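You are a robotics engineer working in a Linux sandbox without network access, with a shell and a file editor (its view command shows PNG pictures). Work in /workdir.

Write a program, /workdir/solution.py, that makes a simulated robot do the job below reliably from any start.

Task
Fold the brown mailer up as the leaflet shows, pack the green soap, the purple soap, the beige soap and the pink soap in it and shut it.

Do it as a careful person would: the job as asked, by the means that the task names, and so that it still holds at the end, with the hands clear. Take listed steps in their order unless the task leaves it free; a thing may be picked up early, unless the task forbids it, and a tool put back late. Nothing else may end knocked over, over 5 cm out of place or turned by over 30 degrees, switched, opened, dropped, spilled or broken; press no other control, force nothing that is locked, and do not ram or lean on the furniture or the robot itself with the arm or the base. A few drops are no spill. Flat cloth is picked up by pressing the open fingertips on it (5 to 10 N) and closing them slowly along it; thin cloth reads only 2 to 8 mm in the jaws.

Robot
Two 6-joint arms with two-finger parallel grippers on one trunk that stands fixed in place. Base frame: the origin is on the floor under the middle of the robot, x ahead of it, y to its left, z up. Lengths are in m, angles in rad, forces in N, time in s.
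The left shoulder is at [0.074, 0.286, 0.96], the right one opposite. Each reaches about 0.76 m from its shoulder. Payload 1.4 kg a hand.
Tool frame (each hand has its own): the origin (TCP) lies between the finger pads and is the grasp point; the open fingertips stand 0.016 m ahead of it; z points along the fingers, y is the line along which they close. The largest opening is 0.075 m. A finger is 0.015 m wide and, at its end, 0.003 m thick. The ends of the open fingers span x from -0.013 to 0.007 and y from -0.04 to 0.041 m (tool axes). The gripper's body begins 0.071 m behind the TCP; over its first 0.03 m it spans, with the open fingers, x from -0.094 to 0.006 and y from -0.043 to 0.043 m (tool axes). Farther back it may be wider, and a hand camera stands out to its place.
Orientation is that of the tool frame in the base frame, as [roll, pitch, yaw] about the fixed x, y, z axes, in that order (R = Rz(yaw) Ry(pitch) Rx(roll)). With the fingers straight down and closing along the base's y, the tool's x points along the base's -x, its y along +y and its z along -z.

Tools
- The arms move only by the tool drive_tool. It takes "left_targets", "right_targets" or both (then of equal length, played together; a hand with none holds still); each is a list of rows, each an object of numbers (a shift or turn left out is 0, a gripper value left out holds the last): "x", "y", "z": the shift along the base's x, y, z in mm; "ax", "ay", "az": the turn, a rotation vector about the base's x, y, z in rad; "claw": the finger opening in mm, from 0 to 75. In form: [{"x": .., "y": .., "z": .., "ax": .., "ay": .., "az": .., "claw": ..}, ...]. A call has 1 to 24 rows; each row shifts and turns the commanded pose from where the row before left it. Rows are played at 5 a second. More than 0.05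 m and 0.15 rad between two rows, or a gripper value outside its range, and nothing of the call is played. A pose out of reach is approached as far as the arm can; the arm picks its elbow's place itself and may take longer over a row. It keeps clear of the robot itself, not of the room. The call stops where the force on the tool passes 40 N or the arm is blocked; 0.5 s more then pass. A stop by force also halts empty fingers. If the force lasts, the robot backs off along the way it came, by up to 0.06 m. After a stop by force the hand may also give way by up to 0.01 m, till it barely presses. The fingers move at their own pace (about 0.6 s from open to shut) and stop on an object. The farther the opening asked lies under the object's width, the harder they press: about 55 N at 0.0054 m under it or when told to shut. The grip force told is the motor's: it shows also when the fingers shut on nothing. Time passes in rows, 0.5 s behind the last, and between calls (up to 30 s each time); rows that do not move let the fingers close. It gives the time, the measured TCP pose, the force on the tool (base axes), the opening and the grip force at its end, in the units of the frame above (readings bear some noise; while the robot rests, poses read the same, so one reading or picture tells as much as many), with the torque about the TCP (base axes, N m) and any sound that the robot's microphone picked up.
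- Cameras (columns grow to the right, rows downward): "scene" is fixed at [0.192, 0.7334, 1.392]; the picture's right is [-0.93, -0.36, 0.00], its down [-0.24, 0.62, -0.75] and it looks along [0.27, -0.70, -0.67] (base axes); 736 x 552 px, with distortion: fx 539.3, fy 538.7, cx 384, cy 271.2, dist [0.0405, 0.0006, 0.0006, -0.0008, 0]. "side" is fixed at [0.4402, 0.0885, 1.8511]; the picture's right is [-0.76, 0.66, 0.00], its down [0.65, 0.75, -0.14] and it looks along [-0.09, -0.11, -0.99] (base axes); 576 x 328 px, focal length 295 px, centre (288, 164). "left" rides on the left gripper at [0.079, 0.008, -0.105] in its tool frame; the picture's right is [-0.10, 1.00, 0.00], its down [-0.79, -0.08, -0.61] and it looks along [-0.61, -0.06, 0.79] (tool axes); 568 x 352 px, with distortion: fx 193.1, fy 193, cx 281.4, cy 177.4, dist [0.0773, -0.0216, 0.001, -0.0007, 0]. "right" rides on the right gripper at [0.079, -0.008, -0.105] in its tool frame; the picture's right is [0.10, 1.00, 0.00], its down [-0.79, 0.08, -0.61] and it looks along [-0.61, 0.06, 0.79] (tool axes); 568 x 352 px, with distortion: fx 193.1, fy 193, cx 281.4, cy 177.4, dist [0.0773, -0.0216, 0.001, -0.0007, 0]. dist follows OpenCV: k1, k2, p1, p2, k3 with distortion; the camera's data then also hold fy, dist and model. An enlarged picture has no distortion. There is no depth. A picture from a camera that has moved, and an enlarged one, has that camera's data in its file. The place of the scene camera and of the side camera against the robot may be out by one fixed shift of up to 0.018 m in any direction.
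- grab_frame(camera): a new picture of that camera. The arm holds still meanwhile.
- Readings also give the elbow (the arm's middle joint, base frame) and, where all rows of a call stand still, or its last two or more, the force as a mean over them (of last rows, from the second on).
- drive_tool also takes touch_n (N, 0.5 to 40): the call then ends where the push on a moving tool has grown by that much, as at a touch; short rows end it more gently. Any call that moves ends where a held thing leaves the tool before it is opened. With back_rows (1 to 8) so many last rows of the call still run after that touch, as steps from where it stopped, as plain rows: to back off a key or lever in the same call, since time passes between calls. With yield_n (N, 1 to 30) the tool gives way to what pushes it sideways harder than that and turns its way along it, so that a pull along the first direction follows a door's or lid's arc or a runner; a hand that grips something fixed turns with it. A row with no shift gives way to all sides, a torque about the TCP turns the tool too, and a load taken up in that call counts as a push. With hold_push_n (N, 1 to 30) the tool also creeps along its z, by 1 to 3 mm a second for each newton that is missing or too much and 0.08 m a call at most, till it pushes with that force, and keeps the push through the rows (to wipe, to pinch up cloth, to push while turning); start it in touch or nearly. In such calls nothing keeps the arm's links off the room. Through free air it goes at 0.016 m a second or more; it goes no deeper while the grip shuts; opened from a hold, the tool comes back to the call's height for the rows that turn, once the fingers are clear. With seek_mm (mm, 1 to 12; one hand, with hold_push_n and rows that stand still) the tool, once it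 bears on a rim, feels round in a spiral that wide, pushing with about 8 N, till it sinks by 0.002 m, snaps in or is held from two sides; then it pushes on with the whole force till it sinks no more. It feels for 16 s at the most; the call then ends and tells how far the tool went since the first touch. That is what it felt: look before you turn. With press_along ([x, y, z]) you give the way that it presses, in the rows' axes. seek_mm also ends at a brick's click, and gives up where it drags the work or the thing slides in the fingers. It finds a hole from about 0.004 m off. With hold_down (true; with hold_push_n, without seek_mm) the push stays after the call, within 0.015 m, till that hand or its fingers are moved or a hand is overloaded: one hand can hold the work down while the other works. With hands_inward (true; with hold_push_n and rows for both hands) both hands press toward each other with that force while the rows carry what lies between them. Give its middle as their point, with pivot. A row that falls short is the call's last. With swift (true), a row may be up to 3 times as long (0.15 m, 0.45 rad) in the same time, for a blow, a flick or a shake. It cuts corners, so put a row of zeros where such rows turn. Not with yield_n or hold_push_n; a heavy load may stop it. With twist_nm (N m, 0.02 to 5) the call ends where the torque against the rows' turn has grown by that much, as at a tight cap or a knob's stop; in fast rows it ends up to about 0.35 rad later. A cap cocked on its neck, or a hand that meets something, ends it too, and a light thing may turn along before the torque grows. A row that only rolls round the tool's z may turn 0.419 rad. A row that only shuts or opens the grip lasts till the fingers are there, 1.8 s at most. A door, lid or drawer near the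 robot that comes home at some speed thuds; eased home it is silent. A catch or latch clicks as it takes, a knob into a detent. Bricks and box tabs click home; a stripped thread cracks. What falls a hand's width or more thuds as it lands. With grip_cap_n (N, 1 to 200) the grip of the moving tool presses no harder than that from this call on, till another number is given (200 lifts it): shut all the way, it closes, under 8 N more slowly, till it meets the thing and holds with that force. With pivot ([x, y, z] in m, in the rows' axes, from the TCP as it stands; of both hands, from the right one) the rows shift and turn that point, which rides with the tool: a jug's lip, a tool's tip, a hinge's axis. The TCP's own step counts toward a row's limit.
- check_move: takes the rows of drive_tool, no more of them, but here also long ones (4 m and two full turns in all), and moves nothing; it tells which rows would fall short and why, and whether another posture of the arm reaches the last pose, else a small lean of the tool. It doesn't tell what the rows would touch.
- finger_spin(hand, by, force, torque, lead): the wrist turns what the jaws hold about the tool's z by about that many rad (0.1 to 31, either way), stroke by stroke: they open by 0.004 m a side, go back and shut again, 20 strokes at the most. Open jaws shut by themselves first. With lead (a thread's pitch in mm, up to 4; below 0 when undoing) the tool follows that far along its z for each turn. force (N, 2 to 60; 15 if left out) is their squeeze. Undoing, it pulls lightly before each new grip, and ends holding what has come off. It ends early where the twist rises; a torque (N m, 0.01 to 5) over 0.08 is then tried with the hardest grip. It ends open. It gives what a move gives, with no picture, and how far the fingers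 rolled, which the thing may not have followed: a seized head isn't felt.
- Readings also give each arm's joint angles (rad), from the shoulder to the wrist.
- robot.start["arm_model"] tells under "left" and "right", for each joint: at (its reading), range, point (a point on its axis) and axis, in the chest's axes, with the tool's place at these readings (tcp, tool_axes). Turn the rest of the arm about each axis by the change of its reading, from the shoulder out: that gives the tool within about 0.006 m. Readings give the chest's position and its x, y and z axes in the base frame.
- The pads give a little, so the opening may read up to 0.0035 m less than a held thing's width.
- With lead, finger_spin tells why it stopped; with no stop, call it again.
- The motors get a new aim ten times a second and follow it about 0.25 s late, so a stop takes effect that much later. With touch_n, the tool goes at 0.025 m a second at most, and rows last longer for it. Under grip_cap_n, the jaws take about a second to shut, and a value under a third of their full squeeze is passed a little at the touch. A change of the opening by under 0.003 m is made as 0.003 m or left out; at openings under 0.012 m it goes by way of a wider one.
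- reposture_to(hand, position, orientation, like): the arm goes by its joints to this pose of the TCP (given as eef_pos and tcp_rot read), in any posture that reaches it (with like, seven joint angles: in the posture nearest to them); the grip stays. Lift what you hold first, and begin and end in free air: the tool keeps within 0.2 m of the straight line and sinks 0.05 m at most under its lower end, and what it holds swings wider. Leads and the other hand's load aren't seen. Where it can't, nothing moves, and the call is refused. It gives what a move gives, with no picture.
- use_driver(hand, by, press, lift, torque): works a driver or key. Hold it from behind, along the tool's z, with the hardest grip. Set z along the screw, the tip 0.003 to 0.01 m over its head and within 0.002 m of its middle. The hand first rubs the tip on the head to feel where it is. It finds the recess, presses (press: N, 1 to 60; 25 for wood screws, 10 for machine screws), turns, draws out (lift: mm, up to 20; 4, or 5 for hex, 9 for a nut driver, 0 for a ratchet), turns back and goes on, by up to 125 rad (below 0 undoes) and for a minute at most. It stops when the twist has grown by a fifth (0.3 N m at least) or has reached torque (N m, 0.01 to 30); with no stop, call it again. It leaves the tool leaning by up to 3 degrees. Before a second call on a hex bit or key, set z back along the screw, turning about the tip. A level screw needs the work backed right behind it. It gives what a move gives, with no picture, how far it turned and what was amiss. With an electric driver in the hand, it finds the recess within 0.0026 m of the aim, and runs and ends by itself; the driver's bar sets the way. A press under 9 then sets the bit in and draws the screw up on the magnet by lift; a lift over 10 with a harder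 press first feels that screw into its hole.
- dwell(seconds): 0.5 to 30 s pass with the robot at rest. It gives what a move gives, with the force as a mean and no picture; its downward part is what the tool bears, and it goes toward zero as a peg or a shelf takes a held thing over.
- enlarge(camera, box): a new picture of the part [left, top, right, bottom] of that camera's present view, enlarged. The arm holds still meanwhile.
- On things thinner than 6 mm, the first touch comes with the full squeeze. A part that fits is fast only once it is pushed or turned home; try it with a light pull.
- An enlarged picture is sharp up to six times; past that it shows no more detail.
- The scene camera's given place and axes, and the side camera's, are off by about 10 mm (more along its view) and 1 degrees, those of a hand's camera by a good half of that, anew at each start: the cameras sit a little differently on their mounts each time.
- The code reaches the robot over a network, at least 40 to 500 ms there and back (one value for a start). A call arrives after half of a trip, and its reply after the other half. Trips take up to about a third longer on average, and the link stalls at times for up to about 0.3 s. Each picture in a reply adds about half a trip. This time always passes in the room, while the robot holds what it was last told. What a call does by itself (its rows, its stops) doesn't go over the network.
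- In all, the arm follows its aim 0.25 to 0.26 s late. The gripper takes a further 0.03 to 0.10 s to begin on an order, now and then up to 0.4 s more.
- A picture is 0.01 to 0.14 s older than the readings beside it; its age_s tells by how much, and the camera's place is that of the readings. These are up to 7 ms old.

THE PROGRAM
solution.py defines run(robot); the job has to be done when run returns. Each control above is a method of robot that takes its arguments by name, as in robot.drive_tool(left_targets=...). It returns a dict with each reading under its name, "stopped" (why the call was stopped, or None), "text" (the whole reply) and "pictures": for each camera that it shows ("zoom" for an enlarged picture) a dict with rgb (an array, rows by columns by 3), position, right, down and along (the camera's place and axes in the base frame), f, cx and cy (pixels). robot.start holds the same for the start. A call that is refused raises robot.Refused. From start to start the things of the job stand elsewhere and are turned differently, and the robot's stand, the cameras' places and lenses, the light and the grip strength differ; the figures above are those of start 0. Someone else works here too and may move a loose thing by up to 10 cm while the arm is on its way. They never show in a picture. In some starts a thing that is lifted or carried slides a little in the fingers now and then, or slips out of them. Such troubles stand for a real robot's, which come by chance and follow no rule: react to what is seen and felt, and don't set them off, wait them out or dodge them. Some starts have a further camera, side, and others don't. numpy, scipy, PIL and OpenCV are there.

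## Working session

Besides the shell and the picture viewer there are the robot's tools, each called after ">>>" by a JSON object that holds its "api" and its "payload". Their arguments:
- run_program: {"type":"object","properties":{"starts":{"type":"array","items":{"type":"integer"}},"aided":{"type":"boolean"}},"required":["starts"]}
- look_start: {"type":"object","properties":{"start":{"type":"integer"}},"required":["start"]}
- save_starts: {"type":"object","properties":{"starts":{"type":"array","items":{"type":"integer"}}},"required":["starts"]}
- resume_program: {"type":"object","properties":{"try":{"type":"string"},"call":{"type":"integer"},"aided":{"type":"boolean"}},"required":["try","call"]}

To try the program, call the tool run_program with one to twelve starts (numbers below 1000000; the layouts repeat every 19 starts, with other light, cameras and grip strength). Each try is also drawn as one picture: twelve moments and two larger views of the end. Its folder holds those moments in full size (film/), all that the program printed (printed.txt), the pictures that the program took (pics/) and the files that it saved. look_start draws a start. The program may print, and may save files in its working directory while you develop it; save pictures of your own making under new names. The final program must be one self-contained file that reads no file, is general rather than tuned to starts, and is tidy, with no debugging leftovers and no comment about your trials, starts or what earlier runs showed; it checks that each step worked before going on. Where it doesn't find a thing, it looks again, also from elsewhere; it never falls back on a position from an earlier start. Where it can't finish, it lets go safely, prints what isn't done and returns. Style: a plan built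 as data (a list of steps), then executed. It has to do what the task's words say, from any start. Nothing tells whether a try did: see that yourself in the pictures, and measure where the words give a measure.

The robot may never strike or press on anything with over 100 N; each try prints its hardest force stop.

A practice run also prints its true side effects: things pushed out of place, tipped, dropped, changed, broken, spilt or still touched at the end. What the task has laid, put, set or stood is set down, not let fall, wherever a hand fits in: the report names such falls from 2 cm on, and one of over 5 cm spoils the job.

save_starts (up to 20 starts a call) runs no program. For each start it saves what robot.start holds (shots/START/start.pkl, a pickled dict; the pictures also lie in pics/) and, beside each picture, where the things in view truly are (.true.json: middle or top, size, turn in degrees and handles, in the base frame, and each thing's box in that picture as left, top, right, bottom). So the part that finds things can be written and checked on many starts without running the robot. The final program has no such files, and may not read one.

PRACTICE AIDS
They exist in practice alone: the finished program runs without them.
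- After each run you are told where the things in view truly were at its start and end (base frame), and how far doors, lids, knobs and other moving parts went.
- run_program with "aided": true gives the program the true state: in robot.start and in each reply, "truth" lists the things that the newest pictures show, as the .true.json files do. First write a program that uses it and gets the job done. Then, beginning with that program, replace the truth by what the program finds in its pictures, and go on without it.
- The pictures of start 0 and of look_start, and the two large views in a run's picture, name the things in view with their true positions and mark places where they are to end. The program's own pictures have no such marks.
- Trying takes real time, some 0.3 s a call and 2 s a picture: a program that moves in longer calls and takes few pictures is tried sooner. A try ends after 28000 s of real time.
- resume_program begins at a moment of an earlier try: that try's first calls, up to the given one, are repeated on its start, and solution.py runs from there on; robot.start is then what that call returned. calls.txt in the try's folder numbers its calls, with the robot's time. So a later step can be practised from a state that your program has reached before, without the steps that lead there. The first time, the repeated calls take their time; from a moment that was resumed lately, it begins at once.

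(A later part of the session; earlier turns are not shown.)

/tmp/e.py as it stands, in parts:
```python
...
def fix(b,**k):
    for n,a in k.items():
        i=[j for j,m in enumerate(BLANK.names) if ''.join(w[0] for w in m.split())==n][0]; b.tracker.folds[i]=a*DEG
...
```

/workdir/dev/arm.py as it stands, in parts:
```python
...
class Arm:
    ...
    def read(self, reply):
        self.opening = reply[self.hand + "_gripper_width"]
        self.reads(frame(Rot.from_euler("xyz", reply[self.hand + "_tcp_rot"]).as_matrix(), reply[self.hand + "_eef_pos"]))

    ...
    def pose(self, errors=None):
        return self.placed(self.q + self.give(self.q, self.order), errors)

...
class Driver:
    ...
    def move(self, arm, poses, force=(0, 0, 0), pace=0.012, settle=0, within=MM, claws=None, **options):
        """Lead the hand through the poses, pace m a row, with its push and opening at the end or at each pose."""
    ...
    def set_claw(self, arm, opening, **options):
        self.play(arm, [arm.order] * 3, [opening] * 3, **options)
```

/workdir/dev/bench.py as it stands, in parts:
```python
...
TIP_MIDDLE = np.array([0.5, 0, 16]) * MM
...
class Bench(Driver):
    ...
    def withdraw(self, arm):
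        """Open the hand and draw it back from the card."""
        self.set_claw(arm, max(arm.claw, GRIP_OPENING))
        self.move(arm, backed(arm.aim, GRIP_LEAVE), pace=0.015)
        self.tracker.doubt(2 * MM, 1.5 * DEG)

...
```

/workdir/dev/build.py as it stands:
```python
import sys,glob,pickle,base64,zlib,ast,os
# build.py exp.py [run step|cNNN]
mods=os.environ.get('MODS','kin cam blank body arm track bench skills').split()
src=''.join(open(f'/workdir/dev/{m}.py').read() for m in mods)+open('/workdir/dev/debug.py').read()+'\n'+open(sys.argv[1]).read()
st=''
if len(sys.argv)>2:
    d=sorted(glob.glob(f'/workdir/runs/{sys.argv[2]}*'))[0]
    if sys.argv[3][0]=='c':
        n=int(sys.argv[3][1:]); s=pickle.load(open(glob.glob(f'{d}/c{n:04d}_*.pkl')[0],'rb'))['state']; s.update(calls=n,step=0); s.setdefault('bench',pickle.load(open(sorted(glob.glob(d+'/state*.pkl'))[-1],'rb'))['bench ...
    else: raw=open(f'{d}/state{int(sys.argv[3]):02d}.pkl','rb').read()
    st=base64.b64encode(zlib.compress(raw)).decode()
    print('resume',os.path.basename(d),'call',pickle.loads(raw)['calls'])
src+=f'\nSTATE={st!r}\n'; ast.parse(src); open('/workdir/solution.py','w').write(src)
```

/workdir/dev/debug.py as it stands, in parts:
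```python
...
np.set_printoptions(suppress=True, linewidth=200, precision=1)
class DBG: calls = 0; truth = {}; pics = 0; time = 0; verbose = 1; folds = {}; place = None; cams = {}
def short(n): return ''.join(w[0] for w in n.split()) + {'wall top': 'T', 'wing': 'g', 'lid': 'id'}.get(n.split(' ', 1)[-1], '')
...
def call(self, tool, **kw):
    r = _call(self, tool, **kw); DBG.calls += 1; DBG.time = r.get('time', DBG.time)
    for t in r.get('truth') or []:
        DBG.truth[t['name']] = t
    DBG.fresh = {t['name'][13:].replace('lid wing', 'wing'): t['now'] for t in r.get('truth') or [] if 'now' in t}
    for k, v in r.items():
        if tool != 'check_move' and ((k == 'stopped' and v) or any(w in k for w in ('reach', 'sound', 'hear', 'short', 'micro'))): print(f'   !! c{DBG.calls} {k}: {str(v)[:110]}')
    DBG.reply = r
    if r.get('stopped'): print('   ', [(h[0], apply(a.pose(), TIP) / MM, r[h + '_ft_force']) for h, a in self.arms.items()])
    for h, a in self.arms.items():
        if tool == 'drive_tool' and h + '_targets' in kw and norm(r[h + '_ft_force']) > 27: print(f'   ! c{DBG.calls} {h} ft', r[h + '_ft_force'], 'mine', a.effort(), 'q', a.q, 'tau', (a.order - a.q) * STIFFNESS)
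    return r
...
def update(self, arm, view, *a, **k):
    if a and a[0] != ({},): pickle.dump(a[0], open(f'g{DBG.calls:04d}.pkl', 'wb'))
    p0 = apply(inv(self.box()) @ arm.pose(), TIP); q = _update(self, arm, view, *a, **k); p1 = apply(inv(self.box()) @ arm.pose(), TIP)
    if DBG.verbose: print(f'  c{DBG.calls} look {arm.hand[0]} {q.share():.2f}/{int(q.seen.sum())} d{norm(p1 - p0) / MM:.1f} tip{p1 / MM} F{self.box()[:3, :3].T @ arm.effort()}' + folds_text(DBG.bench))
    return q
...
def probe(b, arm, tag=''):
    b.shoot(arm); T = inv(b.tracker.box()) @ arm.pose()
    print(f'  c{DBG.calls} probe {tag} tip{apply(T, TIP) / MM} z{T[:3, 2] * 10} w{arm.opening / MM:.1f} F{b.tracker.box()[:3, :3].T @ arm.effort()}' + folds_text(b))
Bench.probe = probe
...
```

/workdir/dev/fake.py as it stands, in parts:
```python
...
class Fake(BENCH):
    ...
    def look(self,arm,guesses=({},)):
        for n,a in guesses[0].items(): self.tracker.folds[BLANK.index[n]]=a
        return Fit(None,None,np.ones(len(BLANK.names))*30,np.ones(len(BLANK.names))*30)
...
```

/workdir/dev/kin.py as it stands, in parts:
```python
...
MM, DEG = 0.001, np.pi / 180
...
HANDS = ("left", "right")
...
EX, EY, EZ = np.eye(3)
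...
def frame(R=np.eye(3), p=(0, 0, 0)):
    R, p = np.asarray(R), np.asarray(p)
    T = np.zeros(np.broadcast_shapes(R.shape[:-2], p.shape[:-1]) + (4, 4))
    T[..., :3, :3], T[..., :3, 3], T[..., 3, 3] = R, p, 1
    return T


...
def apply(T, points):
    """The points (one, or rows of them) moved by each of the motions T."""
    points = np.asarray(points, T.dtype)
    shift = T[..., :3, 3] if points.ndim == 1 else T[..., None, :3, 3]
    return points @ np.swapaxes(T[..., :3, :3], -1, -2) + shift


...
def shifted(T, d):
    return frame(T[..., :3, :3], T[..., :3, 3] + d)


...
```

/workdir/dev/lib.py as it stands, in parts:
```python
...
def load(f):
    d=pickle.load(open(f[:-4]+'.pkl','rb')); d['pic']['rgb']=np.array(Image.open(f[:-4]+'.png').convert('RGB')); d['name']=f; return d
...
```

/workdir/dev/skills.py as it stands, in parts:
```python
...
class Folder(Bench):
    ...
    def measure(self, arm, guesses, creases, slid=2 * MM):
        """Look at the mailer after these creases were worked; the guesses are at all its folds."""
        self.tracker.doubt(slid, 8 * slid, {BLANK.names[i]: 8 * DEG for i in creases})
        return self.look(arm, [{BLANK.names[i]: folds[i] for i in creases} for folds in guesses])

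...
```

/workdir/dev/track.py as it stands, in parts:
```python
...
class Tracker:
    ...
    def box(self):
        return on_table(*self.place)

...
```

>>> {"api": "resume_program", "payload": {"try": "045_start11", "call": 444, "aided": true}}

```text
start 11: the program ran to its end; ended at 710 s after 21 calls; force stops 0; side effects: sampler left back ear is still touched; sampler right roll is still touched; picture: runs/046_start11/film.png
truly, at the start (base frame, m): brown mailer middle [0.373, 0.154, 0.741], turned -109.0 degrees; green soap middle [0.428, -0.239, 0.754], turned 149.0 degrees; brown mailer inside top [0.377, 0.152, 0.742], turned -109.0 degrees; purple soap middle [0.358, -0.204, 0.754], turned 152.0 degrees; beige soap middle [0.396, -0.303, 0.754], turned 155.0 degrees; pink soap middle [0.326, -0.269, 0.754], turned 158.0 degrees; green soap tray middle [0.377, -0.254, 0.745], turned 154.0 degrees; brown mailer right front ear middle [0.261, 0.077, 0.741], turned to -0.0 degrees (shut 90.0, open 0.0); brown mailer right wall top middle [0.327, 0.019, 0.741], turned to 0.0 degrees (shut 90.0, open 0.0); brown mailer right inner wall middle [0.318, -0.008, 0.741], turned to 0.0 degrees (shut 90.0, open 0.0); brown mailer right outer wall middle [0.337, 0.046, 0.741], turned to -0.0 degrees (shut 90.0, open 0.0); brown mailer right back ear middle [0.415, 0.024, 0.741], turned to 0.0 degrees (shut 90.0, open 0.0); brown mailer front wall middle [0.295, 0.18, 0.741], turned to 0.0 degrees (shut 90.0, open 0.0); brown mailer back wall middle [0.451, 0.127, 0.741], turned to -0.0 degrees (shut 90.0, open 0.0); brown mailer right lid wing middle [0.498, 0.009, 0.741], turned to 0.0 degrees (shut 90.0, open 0.0); brown mailer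 left front ear middle [0.332, 0.283, 0.741], turned to -0.0 degrees (shut 90.0, open 0.0)
truly, at the end (base frame, m): brown mailer middle [0.399, 0.057, 0.741], turned -94.0 degrees; green soap middle [0.428, -0.239, 0.754], turned 149.0 degrees; purple soap middle [0.358, -0.204, 0.754], turned 152.0 degrees; beige soap middle [0.396, -0.303, 0.754], turned 155.0 degrees; pink soap middle [0.326, -0.269, 0.754], turned 158.0 degrees; brown mailer left back ear middle [0.436, 0.143, 0.766], turned to 79.2 degrees (shut 90.0, open 0.0); brown mailer right front ear middle [0.359, -0.026, 0.768], turned to 86.7 degrees (shut 90.0, open 0.0); brown mailer left outer wall middle [0.406, 0.17, 0.744], turned to 7.0 degrees (shut 90.0, open 0.0); brown mailer right inner wall middle [0.394, -0.018, 0.792], turned to 60.7 degrees (shut 90.0, open 0.0); brown mailer right wall top middle [0.392, -0.045, 0.793], turned to 55.7 degrees (shut 90.0, open 0.0); brown mailer left front ear middle [0.37, 0.149, 0.768], turned to 77.4 degrees (shut 90.0, open 0.0); brown mailer right outer wall middle [0.393, -0.039, 0.766], turned to 70.8 degrees (shut 90.0, open 0.0); brown mailer left wall top middle [0.408, 0.199, 0.748], turned to 1.1 degrees (shut 90.0, open 0.0); brown mailer left lid wing middle [0.46, 0.15, 0.85], turned to 0.3 degrees (shut 90.0, open 0.0); brown mailer right back ear middle [0.424, -0.03, 0.766], turned to 88.7 degrees (shut 90.0, open 0.0); brown mailer left inner wall middle [0.41, 0.227, 0.753], turned to 1.2 degrees (shut 90.0, open 0.0)
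truly, parts that move: brown mailer right front ear turns from 90 (shut) to 0 (open) degrees: -0 at the start, -0 to 93 on the way, 86.7 at the end; brown mailer right wall top turns from 90 (shut) to 0 (open) degrees: 0 at the start, 0 to 100.9 on the way, 55.7 at the end; brown mailer right inner wall turns from 90 (shut) to 0 (open) degrees: 0 at the start, 0 to 108.1 on the way, 60.7 at the end; brown mailer right outer wall turns from 90 (shut) to 0 (open) degrees: -0 at the start, -0 to 90.5 on the way, 70.8 at the end; brown mailer right back ear turns from 90 (shut) to 0 (open) degrees: 0 at the start, 0 to 90.1 on the way, 88.7 at the end; brown mailer front wall turns from 90 (shut) to 0 (open) degrees: 0 at the start, 0 to 85.9 on the way, 84.8 at the end; brown mailer back wall turns from 90 (shut) to 0 (open) degrees: -0 at the start, -0 to 90.5 on the way, 90.5 at the end; brown mailer right lid wing turns from 90 (shut) to 0 (open) degrees: 0 at the start, 0 to 0.3 on the way, 0.3 at the end
== 0 c444 t0 real0 cpu0 test
  c446 probe eased tip[ 73.4 -17.   34.9] z[-0.3  5.1 -8.6] w21.8 F[ 0.6  3.4 -7.3] fw=85~0 bw=92~4 rbe=76~0(90) rfe=85~1(89) row=44~1(89) rwtT=3~8(97) riw=1~9(51) lbe=77~8(81) lfe=82~1(77) low=45~1(10) liw=3~10 M(397, 60, 741, -95, 0) est[407.8  55.8 -92.1]
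  c448 probe down tip[ 72.8 -24.9   7.1] z[-0.5  4.8 -8.8] w22.1 F[  1.6   0.1 -11.1] rwtT=3~8(90) riw=1~9(75)
  c450 probe light tip[ 75.5 -21.9  15.5] z[-0.3  4.9 -8.7] w21.8 F[ 3.1 -1.7  7.5] M(398, 59, 741, -95, 0) est[407.8  55.8 -92.1]
  c452 probe cap15 tip[ 81.4 -21.   16. ] z[-0.1  4.8 -8.7] w7.6 F[ 2.  -1.5  7. ] rwtT=3~8(72) riw=1~9(108) low=45~1(8) M(398, 58, 741, -94, 0) est[407.8  55.8 -92.1]
  c454 probe cap25 tip[ 81.7 -20.6  16.3] z[-0.1  4.9 -8.7] w7.3 F[ 1.9 -1.5  6.9] M(399, 57, 742, -94, 0) est[407.8  55.8 -92.1]
  c456 probe cap35 tip[ 81.8 -20.6  16.4] z[-0.1  4.9 -8.7] w7.3 F[ 1.8 -1.4  6.8]
  c458 probe cap200 tip[ 82.1 -20.4  16.6] z[-0.   4.9 -8.7] w7.3 F[ 1.8 -1.4  6.7] lbe=77~8(79)
  c460 probe open tip[ 82.8 -19.7  17.1] z[-0.   4.9 -8.7] w30.2 F[ 1.5 -1.4  6.2] riw=1~9(93) M(399, 57, 741, -94, 0) est[407.8  55.8 -92.1]
  c463 probe out tip[ 85.2 -37.5  56.4] z[ 0.1  5.1 -8.6] w30.2 F[ 0.5 -2.3  5.5] rfe=85~1(87) row=44~1(71) rwtT=3~8(56) riw=1~9(61)
== 1 c463 t709 real37 cpu1 zoom r1
  c465 zoom r1 liw=3~10(1)
== end c465 t709 real39
```

```bash
cd /workdir; (cat dev/e0.py; cat <<'E'
def test(b):
    a=b.arms['right']
    a.aim=a.pose()
    for f in (4,9,14,20):
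        b.move(a,a.aim,-f*EZ); t=DBG.reply['text']; b.probe(a,f'press{f}')
        for w in ('click','sound','micro','hear'):
            if w in t: print(t[max(0,t.find(w)-60):t.find(w)+100]); break
    b.move(a,a.aim,-2*EZ); b.probe(a,'light')
    b.set_claw(a,0.03); b.probe(a,'open')
    b.withdraw(a); b.probe(a,'out')
STEPS=[(test,),(zoom,'r1')]
E
) > /tmp/e.py; python3 dev/build.py /tmp/e.py 046 c452
```

```text
resume 046_start11 call 452
```

>>> {"api": "resume_program", "payload": {"try": "046_start11", "call": 452, "aided": true}}

```text
start 11: the program ran to its end; ended at 713 s after 17 calls; force stops 0; side effects: sampler left back ear is still touched; sampler right side is still touched; sampler right inner is still touched; picture: runs/047_start11/film.png
truly, at the start (base frame, m): brown mailer middle [0.373, 0.154, 0.741], turned -109.0 degrees; green soap middle [0.428, -0.239, 0.754], turned 149.0 degrees; brown mailer inside top [0.377, 0.152, 0.742], turned -109.0 degrees; purple soap middle [0.358, -0.204, 0.754], turned 152.0 degrees; beige soap middle [0.396, -0.303, 0.754], turned 155.0 degrees; pink soap middle [0.326, -0.269, 0.754], turned 158.0 degrees; green soap tray middle [0.377, -0.254, 0.745], turned 154.0 degrees; brown mailer right front ear middle [0.261, 0.077, 0.741], turned to -0.0 degrees (shut 90.0, open 0.0); brown mailer right wall top middle [0.327, 0.019, 0.741], turned to 0.0 degrees (shut 90.0, open 0.0); brown mailer right inner wall middle [0.318, -0.008, 0.741], turned to 0.0 degrees (shut 90.0, open 0.0); brown mailer right outer wall middle [0.337, 0.046, 0.741], turned to -0.0 degrees (shut 90.0, open 0.0); brown mailer right back ear middle [0.415, 0.024, 0.741], turned to 0.0 degrees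 (shut 90.0, open 0.0); brown mailer front wall middle [0.295, 0.18, 0.741], turned to 0.0 degrees (shut 90.0, open 0.0); brown mailer back wall middle [0.451, 0.127, 0.741], turned to -0.0 degrees (shut 90.0, open 0.0); brown mailer right lid wing middle [0.498, 0.009, 0.741], turned to 0.0 degrees (shut 90.0, open 0.0); brown mailer left front ear middle [0.332, 0.283, 0.741], turned to -0.0 degrees (shut 90.0, open 0.0)
truly, at the end (base frame, m): brown mailer middle [0.399, 0.057, 0.741], turned -94.0 degrees; green soap middle [0.428, -0.239, 0.754], turned 149.0 degrees; brown mailer inside top [0.403, 0.057, 0.742], turned -94.0 degrees; purple soap middle [0.358, -0.204, 0.754], turned 152.0 degrees; beige soap middle [0.396, -0.303, 0.754], turned 155.0 degrees; pink soap middle [0.326, -0.269, 0.754], turned 158.0 degrees; brown mailer left back ear middle [0.436, 0.144, 0.766], turned to 79.3 degrees (shut 90.0, open 0.0); brown mailer right front ear middle [0.359, -0.026, 0.768], turned to 87.5 degrees (shut 90.0, open 0.0); brown mailer right wall top middle [0.392, -0.04, 0.794], turned to 55.9 degrees (shut 90.0, open 0.0); brown mailer left outer wall middle [0.406, 0.17, 0.744], turned to 6.7 degrees (shut 90.0, open 0.0); brown mailer right inner wall middle [0.394, -0.014, 0.79], turned to 62.6 degrees (shut 90.0, open 0.0); brown mailer left front ear middle [0.37, 0.149, 0.768], turned to 77.4 degrees (shut 90.0, open 0.0); brown mailer right outer wall middle [0.393, -0.036, 0.767], turned to 75.9 degrees (shut 90.0, open 0.0); brown mailer left wall top middle [0.408, 0.199, 0.748], turned to 1.1 degrees (shut 90.0, open 0.0); brown mailer left lid wing middle [0.46, 0.15, 0.85], turned to 0.3 degrees (shut 90.0, open 0.0); brown mailer right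 back ear middle [0.424, -0.029, 0.766], turned to 89.0 degrees (shut 90.0, open 0.0)
truly, parts that move: brown mailer right front ear turns from 90 (shut) to 0 (open) degrees: -0 at the start, -0 to 90 on the way, 87.5 at the end; brown mailer right wall top turns from 90 (shut) to 0 (open) degrees: 0 at the start, 0 to 98 on the way, 55.9 at the end; brown mailer right inner wall turns from 90 (shut) to 0 (open) degrees: 0 at the start, 0 to 108.1 on the way, 62.6 at the end; brown mailer right outer wall turns from 90 (shut) to 0 (open) degrees: -0 at the start, -0 to 90.5 on the way, 75.9 at the end; brown mailer right back ear turns from 90 (shut) to 0 (open) degrees: 0 at the start, 0 to 89 on the way, 89 at the end; brown mailer front wall turns from 90 (shut) to 0 (open) degrees: 0 at the start, 0 to 0 on the way, 0 at the end; brown mailer back wall turns from 90 (shut) to 0 (open) degrees: -0 at the start, -0 to -0 on the way, -0 at the end; brown mailer right lid wing turns from 90 (shut) to 0 (open) degrees: 0 at the start, 0 to 0 on the way, 0 at the end
== 0 c452 t0 real0 cpu1 test
  c454 probe press4 tip[ 81.6 -20.7  16.6] z[-0.1  4.9 -8.7] w7.3 F[ 1.5 -1.6  3. ] fw=85~0 bw=92~4 rbe=76~0 rfe=85~1(90) row=44~1(90) rwtT=3~8(72) riw=1~9(108) lbe=77~8(79) lfe=82~1(77) low=45~1(8) liw=3~10(1) M(399, 57, 741, -94, 0) est[407.8  55.8 -92.1]
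  c456 probe press9 tip[ 81.4 -20.5  16.4] z[-0.1  4.8 -8.7] w7.3 F[  0.1  -0.3 -10.9]
  c458 probe press14 tip[ 81.2 -20.3  17.3] z[-0.1  4.9 -8.7] w7.3 F[  0.    0.2 -19.3]
  c460 probe press20 tip[ 82.1 -21.1  17.7] z[-0.1  4.9 -8.7] w7.3 F[ -0.9   1.6 -26.9]
  c462 probe light tip[ 81.9 -20.4  15.6] z[-0.1  4.8 -8.8] w7.3 F[-0.6 -0.8  2.6]
  c464 probe open tip[ 79.6 -20.   16.5] z[-0.2  4.8 -8.8] w30.2 F[-0.3 -0.7  2.8] riw=1~9(89)
  c467 probe out tip[ 82.9 -38.9  53.3] z[-0.   4.8 -8.7] w30.2 F[ 0.4 -1.8  5.6] rfe=85~1(88) row=44~1(76) rwtT=3~8(56) riw=1~9(63)
== 1 c467 t712 real29 cpu1 zoom r1
  c469 zoom r1 rbe=76~0(89)
== end c469 t712 real31
```

```bash
cd /workdir; (cat dev/e0.py; cat <<'E'
def say():
    t=DBG.reply['text']
    for w in ('click','sound','micro','hear'):
        if w in t: print(t[max(0,t.find(w)-60):t.find(w)+100]); break
    print('     grip',DBG.reply['right_grasp_force'])
def test(b):
    a=b.arms['right']
    a.aim=a.pose()
    for cap in (10,7,5,3):
        b.set_claw(a,0,grip_cap_n=cap); say(); b.probe(a,f'cap{cap}')
    b.set_claw(a,0,grip_cap_n=6)
    for f in (8,14):
        b.move(a,a.aim,-f*EZ); say(); b.probe(a,f'press{f}')
    b.move(a,a.aim,-2*EZ); b.probe(a,'light')
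    b.set_claw(a,0.03); b.probe(a,'open')
STEPS=[(test,)]
E
) > /tmp/e.py; python3 dev/build.py /tmp/e.py 046 c452
```

```text
resume 046_start11 call 452
```

>>> {"api": "resume_program", "payload": {"try": "046_start11", "call": 452, "aided": true}}

```text
start 11: the program ran to its end; ended at 714 s after 17 calls; force stops 0; side effects: sampler left back ear is still touched; sampler right inner is still touched; picture: runs/048_start11/film.png
truly, at the start (base frame, m): brown mailer middle [0.373, 0.154, 0.741], turned -109.0 degrees; green soap middle [0.428, -0.239, 0.754], turned 149.0 degrees; brown mailer inside top [0.377, 0.152, 0.742], turned -109.0 degrees; purple soap middle [0.358, -0.204, 0.754], turned 152.0 degrees; beige soap middle [0.396, -0.303, 0.754], turned 155.0 degrees; pink soap middle [0.326, -0.269, 0.754], turned 158.0 degrees; green soap tray middle [0.377, -0.254, 0.745], turned 154.0 degrees; brown mailer right front ear middle [0.261, 0.077, 0.741], turned to -0.0 degrees (shut 90.0, open 0.0); brown mailer right wall top middle [0.327, 0.019, 0.741], turned to 0.0 degrees (shut 90.0, open 0.0); brown mailer right inner wall middle [0.318, -0.008, 0.741], turned to 0.0 degrees (shut 90.0, open 0.0); brown mailer right outer wall middle [0.337, 0.046, 0.741], turned to -0.0 degrees (shut 90.0, open 0.0); brown mailer right back ear middle [0.415, 0.024, 0.741], turned to 0.0 degrees (shut 90.0, open 0.0); brown mailer front wall middle [0.295, 0.18, 0.741], turned to 0.0 degrees (shut 90.0, open 0.0); brown mailer back wall middle [0.451, 0.127, 0.741], turned to -0.0 degrees (shut 90.0, open 0.0); brown mailer right lid wing middle [0.498, 0.009, 0.741], turned to 0.0 degrees (shut 90.0, open 0.0); brown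 mailer left front ear middle [0.332, 0.283, 0.741], turned to -0.0 degrees (shut 90.0, open 0.0)
truly, at the end (base frame, m): brown mailer middle [0.399, 0.056, 0.741], turned -94.0 degrees; green soap middle [0.428, -0.239, 0.754], turned 149.0 degrees; brown mailer inside top [0.403, 0.056, 0.742], turned -94.0 degrees; purple soap middle [0.358, -0.204, 0.754], turned 152.0 degrees; beige soap middle [0.396, -0.303, 0.754], turned 155.0 degrees; pink soap middle [0.326, -0.269, 0.754], turned 158.0 degrees; brown mailer right front ear middle [0.36, -0.026, 0.768], turned to 89.3 degrees (shut 90.0, open 0.0); brown mailer left back ear middle [0.436, 0.143, 0.766], turned to 79.0 degrees (shut 90.0, open 0.0); brown mailer right outer wall middle [0.394, -0.031, 0.768], turned to 88.5 degrees (shut 90.0, open 0.0); brown mailer right inner wall middle [0.394, -0.018, 0.771], turned to 90.0 degrees (shut 90.0, open 0.0); brown mailer right wall top middle [0.394, -0.029, 0.795], turned to 72.0 degrees (shut 90.0, open 0.0); brown mailer left outer wall middle [0.406, 0.17, 0.744], turned to 6.4 degrees (shut 90.0, open 0.0); brown mailer left front ear middle [0.37, 0.148, 0.768], turned to 77.4 degrees (shut 90.0, open 0.0); brown mailer right back ear middle [0.425, -0.03, 0.766], turned to 89.5 degrees (shut 90.0, open 0.0); brown mailer left wall top middle [0.408, 0.198, 0.747], turned to 1.1 degrees (shut 90.0, open 0.0); brown mailer left lid wing middle [0.46, 0.149, 0.85], turned to 0.3 degrees (shut 90.0, open 0.0)
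truly, parts that move: brown mailer right front ear turns from 90 (shut) to 0 (open) degrees: -0 at the start, -0 to 89.6 on the way, 89.3 at the end; brown mailer right wall top turns from 90 (shut) to 0 (open) degrees: 0 at the start, 0 to 72.5 on the way, 72 at the end; brown mailer right inner wall turns from 90 (shut) to 0 (open) degrees: 0 at the start, 0 to 108.1 on the way, 90 at the end; brown mailer right outer wall turns from 90 (shut) to 0 (open) degrees: -0 at the start, -0 to 90 on the way, 88.5 at the end; brown mailer right back ear turns from 90 (shut) to 0 (open) degrees: 0 at the start, 0 to 89.5 on the way, 89.5 at the end; brown mailer front wall turns from 90 (shut) to 0 (open) degrees: 0 at the start, 0 to 0 on the way, 0 at the end; brown mailer back wall turns from 90 (shut) to 0 (open) degrees: -0 at the start, -0 to -0 on the way, -0 at the end; brown mailer right lid wing turns from 90 (shut) to 0 (open) degrees: 0 at the start, 0 to 0 on the way, 0 at the end
== 0 c452 t0 real0 cpu1 test
     grip 40.9
  c454 probe cap10 tip[ 81.9 -20.9  16.4] z[-0.1  4.9 -8.7] w7.3 F[ 1.9 -1.5  6.8] fw=85~0 bw=92~4 rbe=76~0 rfe=85~1(90) row=44~1(90) rwtT=3~8(72) riw=1~9(108) lbe=77~8(80) lfe=82~1(77) low=45~1(8) liw=3~10(1) M(399, 57, 742, -94, 0) est[407.8  55.8 -92.1]
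     grip 41.1
  c456 probe cap7 tip[ 81.6 -20.6  16.5] z[-0.1  4.9 -8.7] w7.3 F[ 1.8 -1.4  6.7]
     grip 41.4
  c458 probe cap5 tip[ 81.9 -20.4  16.7] z[-0.   4.9 -8.7] w7.3 F[ 1.8 -1.4  6.6]
     grip 41.3
  c460 probe cap3 tip[ 82.1 -20.3  16.8] z[-0.   4.9 -8.7] w7.3 F[ 1.7 -1.4  6.5]
     grip 40.5
  c463 probe press8 tip[ 81.9 -20.1  16.4] z[-0.   4.9 -8.7] w7.3 F[ -0.   -0.2 -10.1] M(399, 57, 741, -94, 0) est[407.8  55.8 -92.1]
     grip 40.2
  c465 probe press14 tip[ 81.3 -19.   17.7] z[-0.   4.9 -8.7] w7.3 F[ -1.1   1.6 -20.4]
  c467 probe light tip[ 83.  -19.6  15.9] z[-0.   4.8 -8.8] w7.3 F[-0.7 -0.6  0.3]
  c469 probe open tip[ 80.7 -21.2  15.3] z[-0.2  4.7 -8.8] w30.2 F[-0.2 -0.4  1.2] riw=1~9(90) low=45~1(6) M(399, 56, 741, -94, 0) est[407.8  55.8 -92.1]
== end c469 t714 real32
```

```bash
cd /workdir; (cat dev/e0.py; cat <<'E'
def say():
    t=DBG.reply['text']
    for w in ('click','sound','micro','hear'):
        if w in t: print(t[max(0,t.find(w)-60):t.find(w)+100]); break
    print('     grip',DBG.reply['right_grasp_force'])
def test(b):
    a=b.arms['right']
    a.aim=a.pose()
    for w in (6,7,8):
        b.set_claw(a,0,grip_cap_n=200); say()
        b.set_claw(a,w*MM); say(); b.probe(a,f'w{w}')
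        b.move(a,a.aim,-12*EZ); say(); b.probe(a,f'press')
        b.move(a,a.aim,-0*EZ)
    b.set_claw(a,0.03); b.probe(a,'open')
STEPS=[(test,)]
E
) > /tmp/e.py; python3 dev/build.py /tmp/e.py 046 c452
```

```text
resume 046_start11 call 452
```

>>> {"api": "resume_program", "payload": {"try": "046_start11", "call": 452, "aided": true}}

```text
start 11: the program ran to its end; ended at 721 s after 20 calls; force stops 0; side effects: sampler left back ear is still touched; picture: runs/049_start11/film.png
truly, at the start (base frame, m): brown mailer middle [0.373, 0.154, 0.741], turned -109.0 degrees; green soap middle [0.428, -0.239, 0.754], turned 149.0 degrees; brown mailer inside top [0.377, 0.152, 0.742], turned -109.0 degrees; purple soap middle [0.358, -0.204, 0.754], turned 152.0 degrees; beige soap middle [0.396, -0.303, 0.754], turned 155.0 degrees; pink soap middle [0.326, -0.269, 0.754], turned 158.0 degrees; green soap tray middle [0.377, -0.254, 0.745], turned 154.0 degrees; brown mailer right front ear middle [0.261, 0.077, 0.741], turned to -0.0 degrees (shut 90.0, open 0.0); brown mailer right wall top middle [0.327, 0.019, 0.741], turned to 0.0 degrees (shut 90.0, open 0.0); brown mailer right inner wall middle [0.318, -0.008, 0.741], turned to 0.0 degrees (shut 90.0, open 0.0); brown mailer right outer wall middle [0.337, 0.046, 0.741], turned to -0.0 degrees (shut 90.0, open 0.0); brown mailer right back ear middle [0.415, 0.024, 0.741], turned to 0.0 degrees (shut 90.0, open 0.0); brown mailer front wall middle [0.295, 0.18, 0.741], turned to 0.0 degrees (shut 90.0, open 0.0); brown mailer back wall middle [0.451, 0.127, 0.741], turned to -0.0 degrees (shut 90.0, open 0.0); brown mailer right lid wing middle [0.498, 0.009, 0.741],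 turned to 0.0 degrees (shut 90.0, open 0.0); brown mailer left front ear middle [0.332, 0.283, 0.741], turned to -0.0 degrees (shut 90.0, open 0.0)
truly, at the end (base frame, m): brown mailer middle [0.401, 0.054, 0.741], turned -92.0 degrees; green soap middle [0.428, -0.239, 0.754], turned 149.0 degrees; brown mailer inside top [0.405, 0.053, 0.743], turned -92.0 degrees; purple soap middle [0.358, -0.204, 0.754], turned 152.0 degrees; beige soap middle [0.396, -0.303, 0.754], turned 155.0 degrees; pink soap middle [0.326, -0.269, 0.754], turned 158.0 degrees; brown mailer right front ear middle [0.364, -0.029, 0.768], turned to 89.5 degrees (shut 90.0, open 0.0); brown mailer left back ear middle [0.436, 0.142, 0.766], turned to 77.4 degrees (shut 90.0, open 0.0); brown mailer right inner wall middle [0.398, -0.027, 0.77], turned to 102.5 degrees (shut 90.0, open 0.0); brown mailer right outer wall middle [0.398, -0.033, 0.768], turned to 89.6 degrees (shut 90.0, open 0.0); brown mailer right wall top middle [0.398, -0.031, 0.795], turned to 76.6 degrees (shut 90.0, open 0.0); brown mailer left outer wall middle [0.405, 0.167, 0.743], turned to 4.9 degrees (shut 90.0, open 0.0); brown mailer left front ear middle [0.37, 0.144, 0.768], turned to 77.3 degrees (shut 90.0, open 0.0); brown mailer left wall top middle [0.406, 0.196, 0.746], turned to 1.1 degrees (shut 90.0, open 0.0); brown mailer left lid wing middle [0.459, 0.148, 0.85], turned to 0.3 degrees (shut 90.0, open 0.0); brown mailer front wall middle [0.343, 0.056, 0.767], turned to 85.4 degrees (shut 90.0, open 0.0)
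truly, parts that move: brown mailer right front ear turns from 90 (shut) to 0 (open) degrees: -0 at the start, -0 to 89.6 on the way, 89.5 at the end; brown mailer right wall top turns from 90 (shut) to 0 (open) degrees: 0 at the start, 0 to 76.6 on the way, 76.6 at the end; brown mailer right inner wall turns from 90 (shut) to 0 (open) degrees: 0 at the start, 0 to 108.1 on the way, 102.5 at the end; brown mailer right outer wall turns from 90 (shut) to 0 (open) degrees: -0 at the start, -0 to 90 on the way, 89.6 at the end; brown mailer right back ear turns from 90 (shut) to 0 (open) degrees: 0 at the start, 0 to 0 on the way, 0 at the end; brown mailer front wall turns from 90 (shut) to 0 (open) degrees: 0 at the start, 0 to 85.4 on the way, 85.4 at the end; brown mailer back wall turns from 90 (shut) to 0 (open) degrees: -0 at the start, -0 to -0 on the way, -0 at the end; brown mailer right lid wing turns from 90 (shut) to 0 (open) degrees: 0 at the start, 0 to 0 on the way, 0 at the end
== 0 c452 t0 real0 cpu0 test
     grip 40.9
     grip 41.2
  c455 probe w6 tip[ 81.6 -20.7  16.5] z[-0.1  4.9 -8.7] w7.3 F[ 1.9 -1.4  6.7] fw=85~0 bw=92~4 rbe=76~0 rfe=85~1(90) row=44~1(90) rwtT=3~8(72) riw=1~9(108) lbe=77~8(79) lfe=82~1(77) low=45~1(8) liw=3~10(1) M(399, 57, 742, -94, 0) est[407.8  55.8 -92.1]
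     grip 41.2
  c457 probe press tip[ 81.4 -20.3  16.7] z[-0.   4.8 -8.8] w7.3 F[ -0.2   0.  -14.9] M(399, 57, 741, -94, 0) est[407.8  55.8 -92.1]
     grip 41.0
     grip 40.7
  c461 probe w7 tip[ 82.7 -20.   15.8] z[-0.   4.8 -8.8] w7.3 F[-0.7 -0.5  2.3]
     grip 40.6
  c463 probe press tip[ 82.1 -20.   16.7] z[-0.1  4.8 -8.8] w7.3 F[-0.  -2.7 -6.8]
     grip 40.9
     grip 0.1
  c467 probe w8 tip[ 83.3 -19.9  15.6] z[-0.   4.8 -8.8] w12.3 F[ 0.  -1.2  6.4] riw=1~9(105) low=45~1(6) M(399, 56, 741, -93, 0) est[407.8  55.8 -92.1]
     grip 3.4
  c469 probe press tip[ 83.3 -33.2  10.3] z[-0.2  4.4 -9. ] w8.1 F[ 1.  -1.6 -5. ] riw=1~9(107) M(398, 55, 741, -94, 0) est[407.8  55.8 -92.1]
  c472 probe open tip[ 77.9 -18.7  19.1] z[-0.1  4.9 -8.7] w30.0 F[ 0.1 -0.7  6.3] rwtT=3~8(76) riw=1~9(102) lbe=77~8(77) M(401, 54, 742, -92, 0) est[407.8  55.8 -92.1]
== end c472 t720 real44
```

```bash
cd /workdir; grep -il -E "click|thud" runs/*/printed.txt runs/*/calls.txt | head; tail -5 runs/049_start11/calls.txt | cut -c1-200; python3 - <<'E'
import pickle
d=pickle.load(open('/workdir/runs/049_start11/c0472_right.pkl','rb')); print(d['r'].keys()); print(d['r']['text'][:600])
E
python3 - <<'E'
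s=open('/workdir/dev/debug.py').read()
s=s.replace("    DBG.reply = r\n","    DBG.reply = r\n    for line in r.get('text', '').splitlines():\n        if any(w in line for w in ('click', 'thud', 'crack', 'sound', 'microph')): print(f'   !! c{DBG.calls}', line[:120])\n")
open('/workdir/dev/debug.py','w').write(s)
E
(cat dev/e0.py; cat <<'E'
def test(b):
    a=b.arms['right']
    b.move(a,a.aim,-0*EZ); print(DBG.reply['text'][-400:]); b.probe(a,'relaxed')
    b.set_claw(a,0.03); print(DBG.reply['text'][-100:]); b.probe(a,'open')
    b.withdraw(a)
    fix(b,row=90,rwt=80,riw=100,rbe=90,rfe=90,low=5); b.measure(a,[b.tracker.folds],[7,8,9],5*MM)
    b.set_claw(a,0)
    R=a.aim[:3,:3]
    top=lambda z: frame(R,apply(b.tracker.box(),np.array([83,-10,z])*MM)-R@TIP_MIDDLE)
    b.move(a,top(70),settle=2); b.look(a); b.move(a,top(64),settle=2); b.probe(a,'over')
    for f in (5,10,16):
        b.move(a,top(56),-f*EZ); b.probe(a,f'press{f}')
    b.move(a,top(70)); b.probe(a,'off')
STEPS=[(test,),(zoom,'r')]
E
) > /tmp/e.py; python3 dev/build.py /tmp/e.py 049 c469
```

```text
468 716.9 s drive_tool
469 717.1 s grab_frame
470 718.8 s drive_tool
471 720.3 s drive_tool
472 720.5 s grab_frame
dict_keys(['stopped', 'text', 'taken'])
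taken
resume 049_start11 call 469
```

>>> {"api": "resume_program", "payload": {"try": "049_start11", "call": 469, "aided": true}}

```text
start 11: the program ran to its end; ended at 738 s after 17 calls; force stops 0; side effects: sampler left back ear is still touched; picture: runs/050_start11/film.png
truly, at the start (base frame, m): brown mailer middle [0.373, 0.154, 0.741], turned -109.0 degrees; green soap middle [0.428, -0.239, 0.754], turned 149.0 degrees; brown mailer inside top [0.377, 0.152, 0.742], turned -109.0 degrees; purple soap middle [0.358, -0.204, 0.754], turned 152.0 degrees; beige soap middle [0.396, -0.303, 0.754], turned 155.0 degrees; pink soap middle [0.326, -0.269, 0.754], turned 158.0 degrees; green soap tray middle [0.377, -0.254, 0.745], turned 154.0 degrees; brown mailer right front ear middle [0.261, 0.077, 0.741], turned to -0.0 degrees (shut 90.0, open 0.0); brown mailer right wall top middle [0.327, 0.019, 0.741], turned to 0.0 degrees (shut 90.0, open 0.0); brown mailer right inner wall middle [0.318, -0.008, 0.741], turned to 0.0 degrees (shut 90.0, open 0.0); brown mailer right outer wall middle [0.337, 0.046, 0.741], turned to -0.0 degrees (shut 90.0, open 0.0); brown mailer right back ear middle [0.415, 0.024, 0.741], turned to 0.0 degrees (shut 90.0, open 0.0); brown mailer front wall middle [0.295, 0.18, 0.741], turned to 0.0 degrees (shut 90.0, open 0.0); brown mailer back wall middle [0.451, 0.127, 0.741], turned to -0.0 degrees (shut 90.0, open 0.0); brown mailer right lid wing middle [0.498, 0.009, 0.741], turned to 0.0 degrees (shut 90.0, open 0.0); brown mailer left front ear middle [0.332, 0.283, 0.741], turned to -0.0 degrees (shut 90.0, open 0.0)
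truly, at the end (base frame, m): brown mailer middle [0.427, 0.046, 0.742], turned -77.0 degrees; green soap middle [0.428, -0.239, 0.754], turned 149.0 degrees; brown mailer inside top [0.431, 0.047, 0.743], turned -77.0 degrees; purple soap middle [0.358, -0.204, 0.754], turned 152.0 degrees; beige soap middle [0.396, -0.303, 0.754], turned 155.0 degrees; pink soap middle [0.326, -0.269, 0.754], turned 158.0 degrees; brown mailer left back ear middle [0.439, 0.147, 0.765], turned to 63.4 degrees (shut 90.0, open 0.0); brown mailer left outer wall middle [0.402, 0.157, 0.742], turned to 2.0 degrees (shut 90.0, open 0.0); brown mailer right wall top middle [0.446, -0.036, 0.794], turned to 94.0 degrees (shut 90.0, open 0.0); brown mailer left front ear middle [0.375, 0.126, 0.767], turned to 77.2 degrees (shut 90.0, open 0.0); brown mailer left wall top middle [0.395, 0.185, 0.743], turned to 1.1 degrees (shut 90.0, open 0.0); brown mailer right lid wing middle [0.502, -0.035, 0.851], turned to 0.3 degrees (shut 90.0, open 0.0); brown mailer right inner wall middle [0.446, -0.033, 0.768], turned to 85.2 degrees (shut 90.0, open 0.0); brown mailer right outer wall middle [0.447, -0.039, 0.768], turned to 89.5 degrees (shut 90.0, open 0.0); brown mailer left lid wing middle [0.458, 0.153, 0.85], turned to 0.3 degrees (shut 90.0, open 0.0); brown mailer right front ear middle [0.414, -0.043, 0.768], turned to 89.5 degrees (shut 90.0, open 0.0)
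truly, parts that move: brown mailer right front ear turns from 90 (shut) to 0 (open) degrees: -0 at the start, -0 to 90 on the way, 89.5 at the end; brown mailer right wall top turns from 90 (shut) to 0 (open) degrees: 0 at the start, 0 to 94 on the way, 94 at the end; brown mailer right inner wall turns from 90 (shut) to 0 (open) degrees: 0 at the start, 0 to 108.1 on the way, 85.2 at the end; brown mailer right outer wall turns from 90 (shut) to 0 (open) degrees: -0 at the start, -0 to 90.5 on the way, 89.5 at the end; brown mailer right back ear turns from 90 (shut) to 0 (open) degrees: 0 at the start, 0 to 0 on the way, 0 at the end; brown mailer front wall turns from 90 (shut) to 0 (open) degrees: 0 at the start, 0 to 85.4 on the way, 85.4 at the end; brown mailer back wall turns from 90 (shut) to 0 (open) degrees: -0 at the start, -0 to -0 on the way, -0 at the end; brown mailer right lid wing turns from 90 (shut) to 0 (open) degrees: 0 at the start, 0 to 0.3 on the way, 0.3 at the end
== 0 c469 t0 real0 cpu0 test
ght_ft_force: [-1.8, -2.5, -4.6]
right_ft_torque: [0.03, 0.09, 0.01]
right_gripper_width: 0.0078
right_grasp_force: 4.1
right_joint angles: [0.784, 0.635, 0.0, 1.899, 0.311, 1.909, 0.742]
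right_elbow: [0.1849, -0.1749, 1.1719]
right joints allow a turn about the tool's z of: [1.222, -2.793]
chest position: [-0.0, -0.0001, 0.96]
chest axes: [[1.0, 0.0, 0.0001], [0.0, 1.0, 0.0], [-0.0001, 0.0, 1.0]]
  c471 probe relaxed tip[ 85.6 -28.8  11.8] z[ 0.   4.6 -8.9] w7.8 F[-0.1 -0.2  8.3] fw=85~0 bw=92~4 rbe=76~0 rfe=85~1(90) row=44~1(90) rwtT=3~8(74) riw=1~9(106) lbe=77~8(78) lfe=82~1(77) low=45~1(5) liw=3~10(1) M(401, 54, 743, -92, 1) est[407.8  55.8 -92.1]
0.0001, -0.0002, 0.96]
chest axes: [[1.0, 0.0, 0.0002], [0.0, 1.0, 0.0001], [-0.0002, -0.0001, 1.0]]
  c473 probe open tip[ 77.8 -18.9  18.7] z[-0.1  4.9 -8.7] w29.7 F[ 0.1 -0.7  6.4] rwtT=3~8(76) riw=1~9(103) M(401, 54, 742, -92, 0) est[407.8  55.8 -92.1]
  c476 look r 0.80/182 d2.5 tip[ 80.7 -41.9  53.6] F[ 0.7 -1.7  5.1] rbe=90~0 rfe=90~1(90) row=91~5(90) rwtT=80~11(77) riw=100~12(102) lbe=74~3(77) low=4~1(5) lwtT=2~9(1) M(401, 54, 741, -92, 0) est[407.7  54.  -91.6]
  c481 look r 0.51/166 d26.5 tip[ 81.3 -48.3  62.3] F[0.3 5.1 6.5] rwtT=80~11(73) riw=100~12(107) lbe=75~3(73) low=4~1(3) M(411, 48, 746, -86, 3) est[421.5  51.1 -84. ]
   !! c484 stopped: stopped in row 2 (right hand): the held thing left the tool; the commanded pose is now the measured one
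   !! c484 heard: click, click
   !! c484 heard: click, click
    [('l', array([446.5, 147.9, 774. ]), [-0.2, 0.9, 2.2]), ('r', array([455.5, -11.4, 823.5]), [0.7, -0.1, -0.7])]
Traceback (most recent call last):
  File "solution.py", line 1426, in run
    try: step[0](b, *step[1:])
  File "solution.py", line 1471, in test
    b.move(a,top(70),settle=2); b.look(a); b.move(a,top(64),settle=2); b.probe(a,'over')
  File "solution.py", line 625, in move
    self.settle(arm, settle, within)
  File "solution.py", line 630, in settle
    self.play(arm, [arm.correction()] * 2)
  File "solution.py", line 609, in play
    raise Trouble(reply["stopped"] or "the arm fell short")
<run_path>.Trouble: stopped in row 2 (right hand): the held thing left the tool; the commanded pose is now the measured one
== end c486 t738 real39
```

```bash
cd /workdir; python3 - <<'E'
s=open('/workdir/dev/debug.py').read()
s=s.replace("    for line in r.get('text', '').splitlines():\n        if any(w in line for w in ('click', 'thud', 'crack', 'sound', 'microph')): print(f'   !! c{DBG.calls}', line[:120])\n","")
s=s.replace("w{arm.opening / MM:.1f} F","w{arm.opening / MM:.1f} g{DBG.grip.get(arm.hand, 0):.0f} F").replace("cams = {}","cams = {}; grip = {}").replace("    DBG.reply = r\n","    DBG.reply = r; DBG.grip.update({h: r[h + '_grasp_force'] for h in HANDS if h + '_grasp_force' in r})\n")
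open('/workdir/dev/debug.py','w').write(s)
E
(cat dev/e0.py; cat <<'E'
def test(b):
    a=b.arms['right']; X=b.tracker.box()[:3,0]
    a.aim=a.pose()
    b.move(a,a.aim,6*X-6*EZ); b.probe(a,'lean')
    b.set_claw(a,0.012,grip_cap_n=200); b.probe(a,'w12')
    a.aim=shifted(a.aim,2*MM*X)
    for fx,fz in ((8,12),(8,17),(10,22)):
        b.move(a,a.aim,fx*X-fz*EZ); b.probe(a,f'{fx},{fz}')
    b.set_claw(a,0); b.probe(a,'shut')
    b.move(a,a.aim); b.set_claw(a,0.03); b.probe(a,'open')
STEPS=[(test,)]
E
) > /tmp/e.py; python3 dev/build.py /tmp/e.py 046 c452
```

```text
resume 046_start11 call 452
```

>>> {"api": "resume_program", "payload": {"try": "046_start11", "call": 452, "aided": true}}

```text
start 11: the program ran to its end; ended at 712 s after 15 calls; force stops 0; side effects: sampler left back ear is still touched; sampler right side is still touched; picture: runs/051_start11/film.png
truly, at the start (base frame, m): brown mailer middle [0.373, 0.154, 0.741], turned -109.0 degrees; green soap middle [0.428, -0.239, 0.754], turned 149.0 degrees; brown mailer inside top [0.377, 0.152, 0.742], turned -109.0 degrees; purple soap middle [0.358, -0.204, 0.754], turned 152.0 degrees; beige soap middle [0.396, -0.303, 0.754], turned 155.0 degrees; pink soap middle [0.326, -0.269, 0.754], turned 158.0 degrees; green soap tray middle [0.377, -0.254, 0.745], turned 154.0 degrees; brown mailer right front ear middle [0.261, 0.077, 0.741], turned to -0.0 degrees (shut 90.0, open 0.0); brown mailer right wall top middle [0.327, 0.019, 0.741], turned to 0.0 degrees (shut 90.0, open 0.0); brown mailer right inner wall middle [0.318, -0.008, 0.741], turned to 0.0 degrees (shut 90.0, open 0.0); brown mailer right outer wall middle [0.337, 0.046, 0.741], turned to -0.0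 degrees (shut 90.0, open 0.0); brown mailer right back ear middle [0.415, 0.024, 0.741], turned to 0.0 degrees (shut 90.0, open 0.0); brown mailer front wall middle [0.295, 0.18, 0.741], turned to 0.0 degrees (shut 90.0, open 0.0); brown mailer back wall middle [0.451, 0.127, 0.741], turned to -0.0 degrees (shut 90.0, open 0.0); brown mailer right lid wing middle [0.498, 0.009, 0.741], turned to 0.0 degrees (shut 90.0, open 0.0); brown mailer left front ear middle [0.332, 0.283, 0.741], turned to -0.0 degrees (shut 90.0, open 0.0)
truly, at the end (base frame, m): brown mailer middle [0.395, 0.045, 0.742], turned -93.0 degrees; green soap middle [0.428, -0.239, 0.754], turned 149.0 degrees; brown mailer inside top [0.399, 0.045, 0.743], turned -93.0 degrees; purple soap middle [0.358, -0.204, 0.754], turned 152.0 degrees; beige soap middle [0.396, -0.303, 0.754], turned 155.0 degrees; pink soap middle [0.326, -0.269, 0.754], turned 158.0 degrees; brown mailer right front ear middle [0.358, -0.037, 0.768], turned to 89.5 degrees (shut 90.0, open 0.0); brown mailer left back ear middle [0.433, 0.133, 0.766], turned to 76.1 degrees (shut 90.0, open 0.0); brown mailer right inner wall middle [0.391, -0.036, 0.77], turned to 96.3 degrees (shut 90.0, open 0.0); brown mailer right outer wall middle [0.391, -0.042, 0.769], turned to 89.5 degrees (shut 90.0, open 0.0); brown mailer right wall top middle [0.391, -0.039, 0.795], turned to 82.9 degrees (shut 90.0, open 0.0); brown mailer left outer wall middle [0.402, 0.158, 0.744], turned to 5.5 degrees (shut 90.0, open 0.0); brown mailer left front ear middle [0.367, 0.136, 0.767], turned to 77.3 degrees (shut 90.0, open 0.0); brown mailer left wall top middle [0.404, 0.187, 0.746], turned to 1.1 degrees (shut 90.0, open 0.0); brown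 mailer left lid wing middle [0.456, 0.139, 0.85], turned to 0.3 degrees (shut 90.0, open 0.0); brown mailer front wall middle [0.338, 0.048, 0.768], turned to 87.7 degrees (shut 90.0, open 0.0)
truly, parts that move: brown mailer right front ear turns from 90 (shut) to 0 (open) degrees: -0 at the start, -0 to 89.8 on the way, 89.5 at the end; brown mailer right wall top turns from 90 (shut) to 0 (open) degrees: 0 at the start, 0 to 83.8 on the way, 82.9 at the end; brown mailer right inner wall turns from 90 (shut) to 0 (open) degrees: 0 at the start, 0 to 108.1 on the way, 96.3 at the end; brown mailer right outer wall turns from 90 (shut) to 0 (open) degrees: -0 at the start, -0 to 90.4 on the way, 89.5 at the end; brown mailer right back ear turns from 90 (shut) to 0 (open) degrees: 0 at the start, 0 to 0 on the way, 0 at the end; brown mailer front wall turns from 90 (shut) to 0 (open) degrees: 0 at the start, 0 to 87.7 on the way, 87.7 at the end; brown mailer back wall turns from 90 (shut) to 0 (open) degrees: -0 at the start, -0 to -0 on the way, -0 at the end; brown mailer right lid wing turns from 90 (shut) to 0 (open) degrees: 0 at the start, 0 to 0 on the way, 0 at the end
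== 0 c452 t0 real0 cpu0 test
  c454 probe lean tip[ 83.3 -19.6  16.5] z[ 0.   4.9 -8.7] w7.3 g40 F[ 6.8  0.2 -6.6] fw=85~0 bw=92~4 rbe=76~0 rfe=85~1(90) row=44~1(90) rwtT=3~8(72) riw=1~9(108) lbe=77~8(79) lfe=82~1(77) low=45~1(7) liw=3~10(1) M(399, 57, 741, -94, 0) est[407.8  55.8 -92.1]
   !! c455 heard: click, click
  c456 probe w12 tip[ 86.4 -19.9  14. ] z[ 0.1  4.8 -8.7] w12.6 g3 F[ 6.5 -0.1 -5.9] rwtT=3~8(84) riw=1~9(97) M(399, 56, 741, -94, 0) est[407.8  55.8 -92.1]
  c458 probe 8,12 tip[ 97.2 -26.5   5.4] z[ 0.3  4.7 -8.8] w12.6 g3 F[ 7.  -2.1 -5.7] fw=85~0(88) lbe=77~8(76) low=45~1(6) M(395, 46, 741, -93, 0) est[407.8  55.8 -92.1]
  c460 probe 8,17 tip[ 97.2 -26.7   5.6] z[ 0.3  4.6 -8.9] w12.9 g4 F[ 7.7 -4.6 -4.8]
  c462 probe 10,22 tip[ 98.7 -27.3   4.8] z[ 0.4  4.6 -8.9] w12.9 g4 F[  8.7  -3.3 -10.9]
  c464 probe shut tip[ 97.2 -26.9   4.7] z[ 0.3  4.6 -8.9] w7.0 g57 F[  8.8  -3.4 -10.5] M(395, 45, 741, -93, 0) est[407.8  55.8 -92.1]
  c467 probe open tip[ 83.4 -22.9  16. ] z[-0.1  4.8 -8.8] w30.2 g1 F[-0.9 -1.2  5.9] M(395, 45, 742, -93, 0) est[407.8  55.8 -92.1]
== end c467 t712 real28
```

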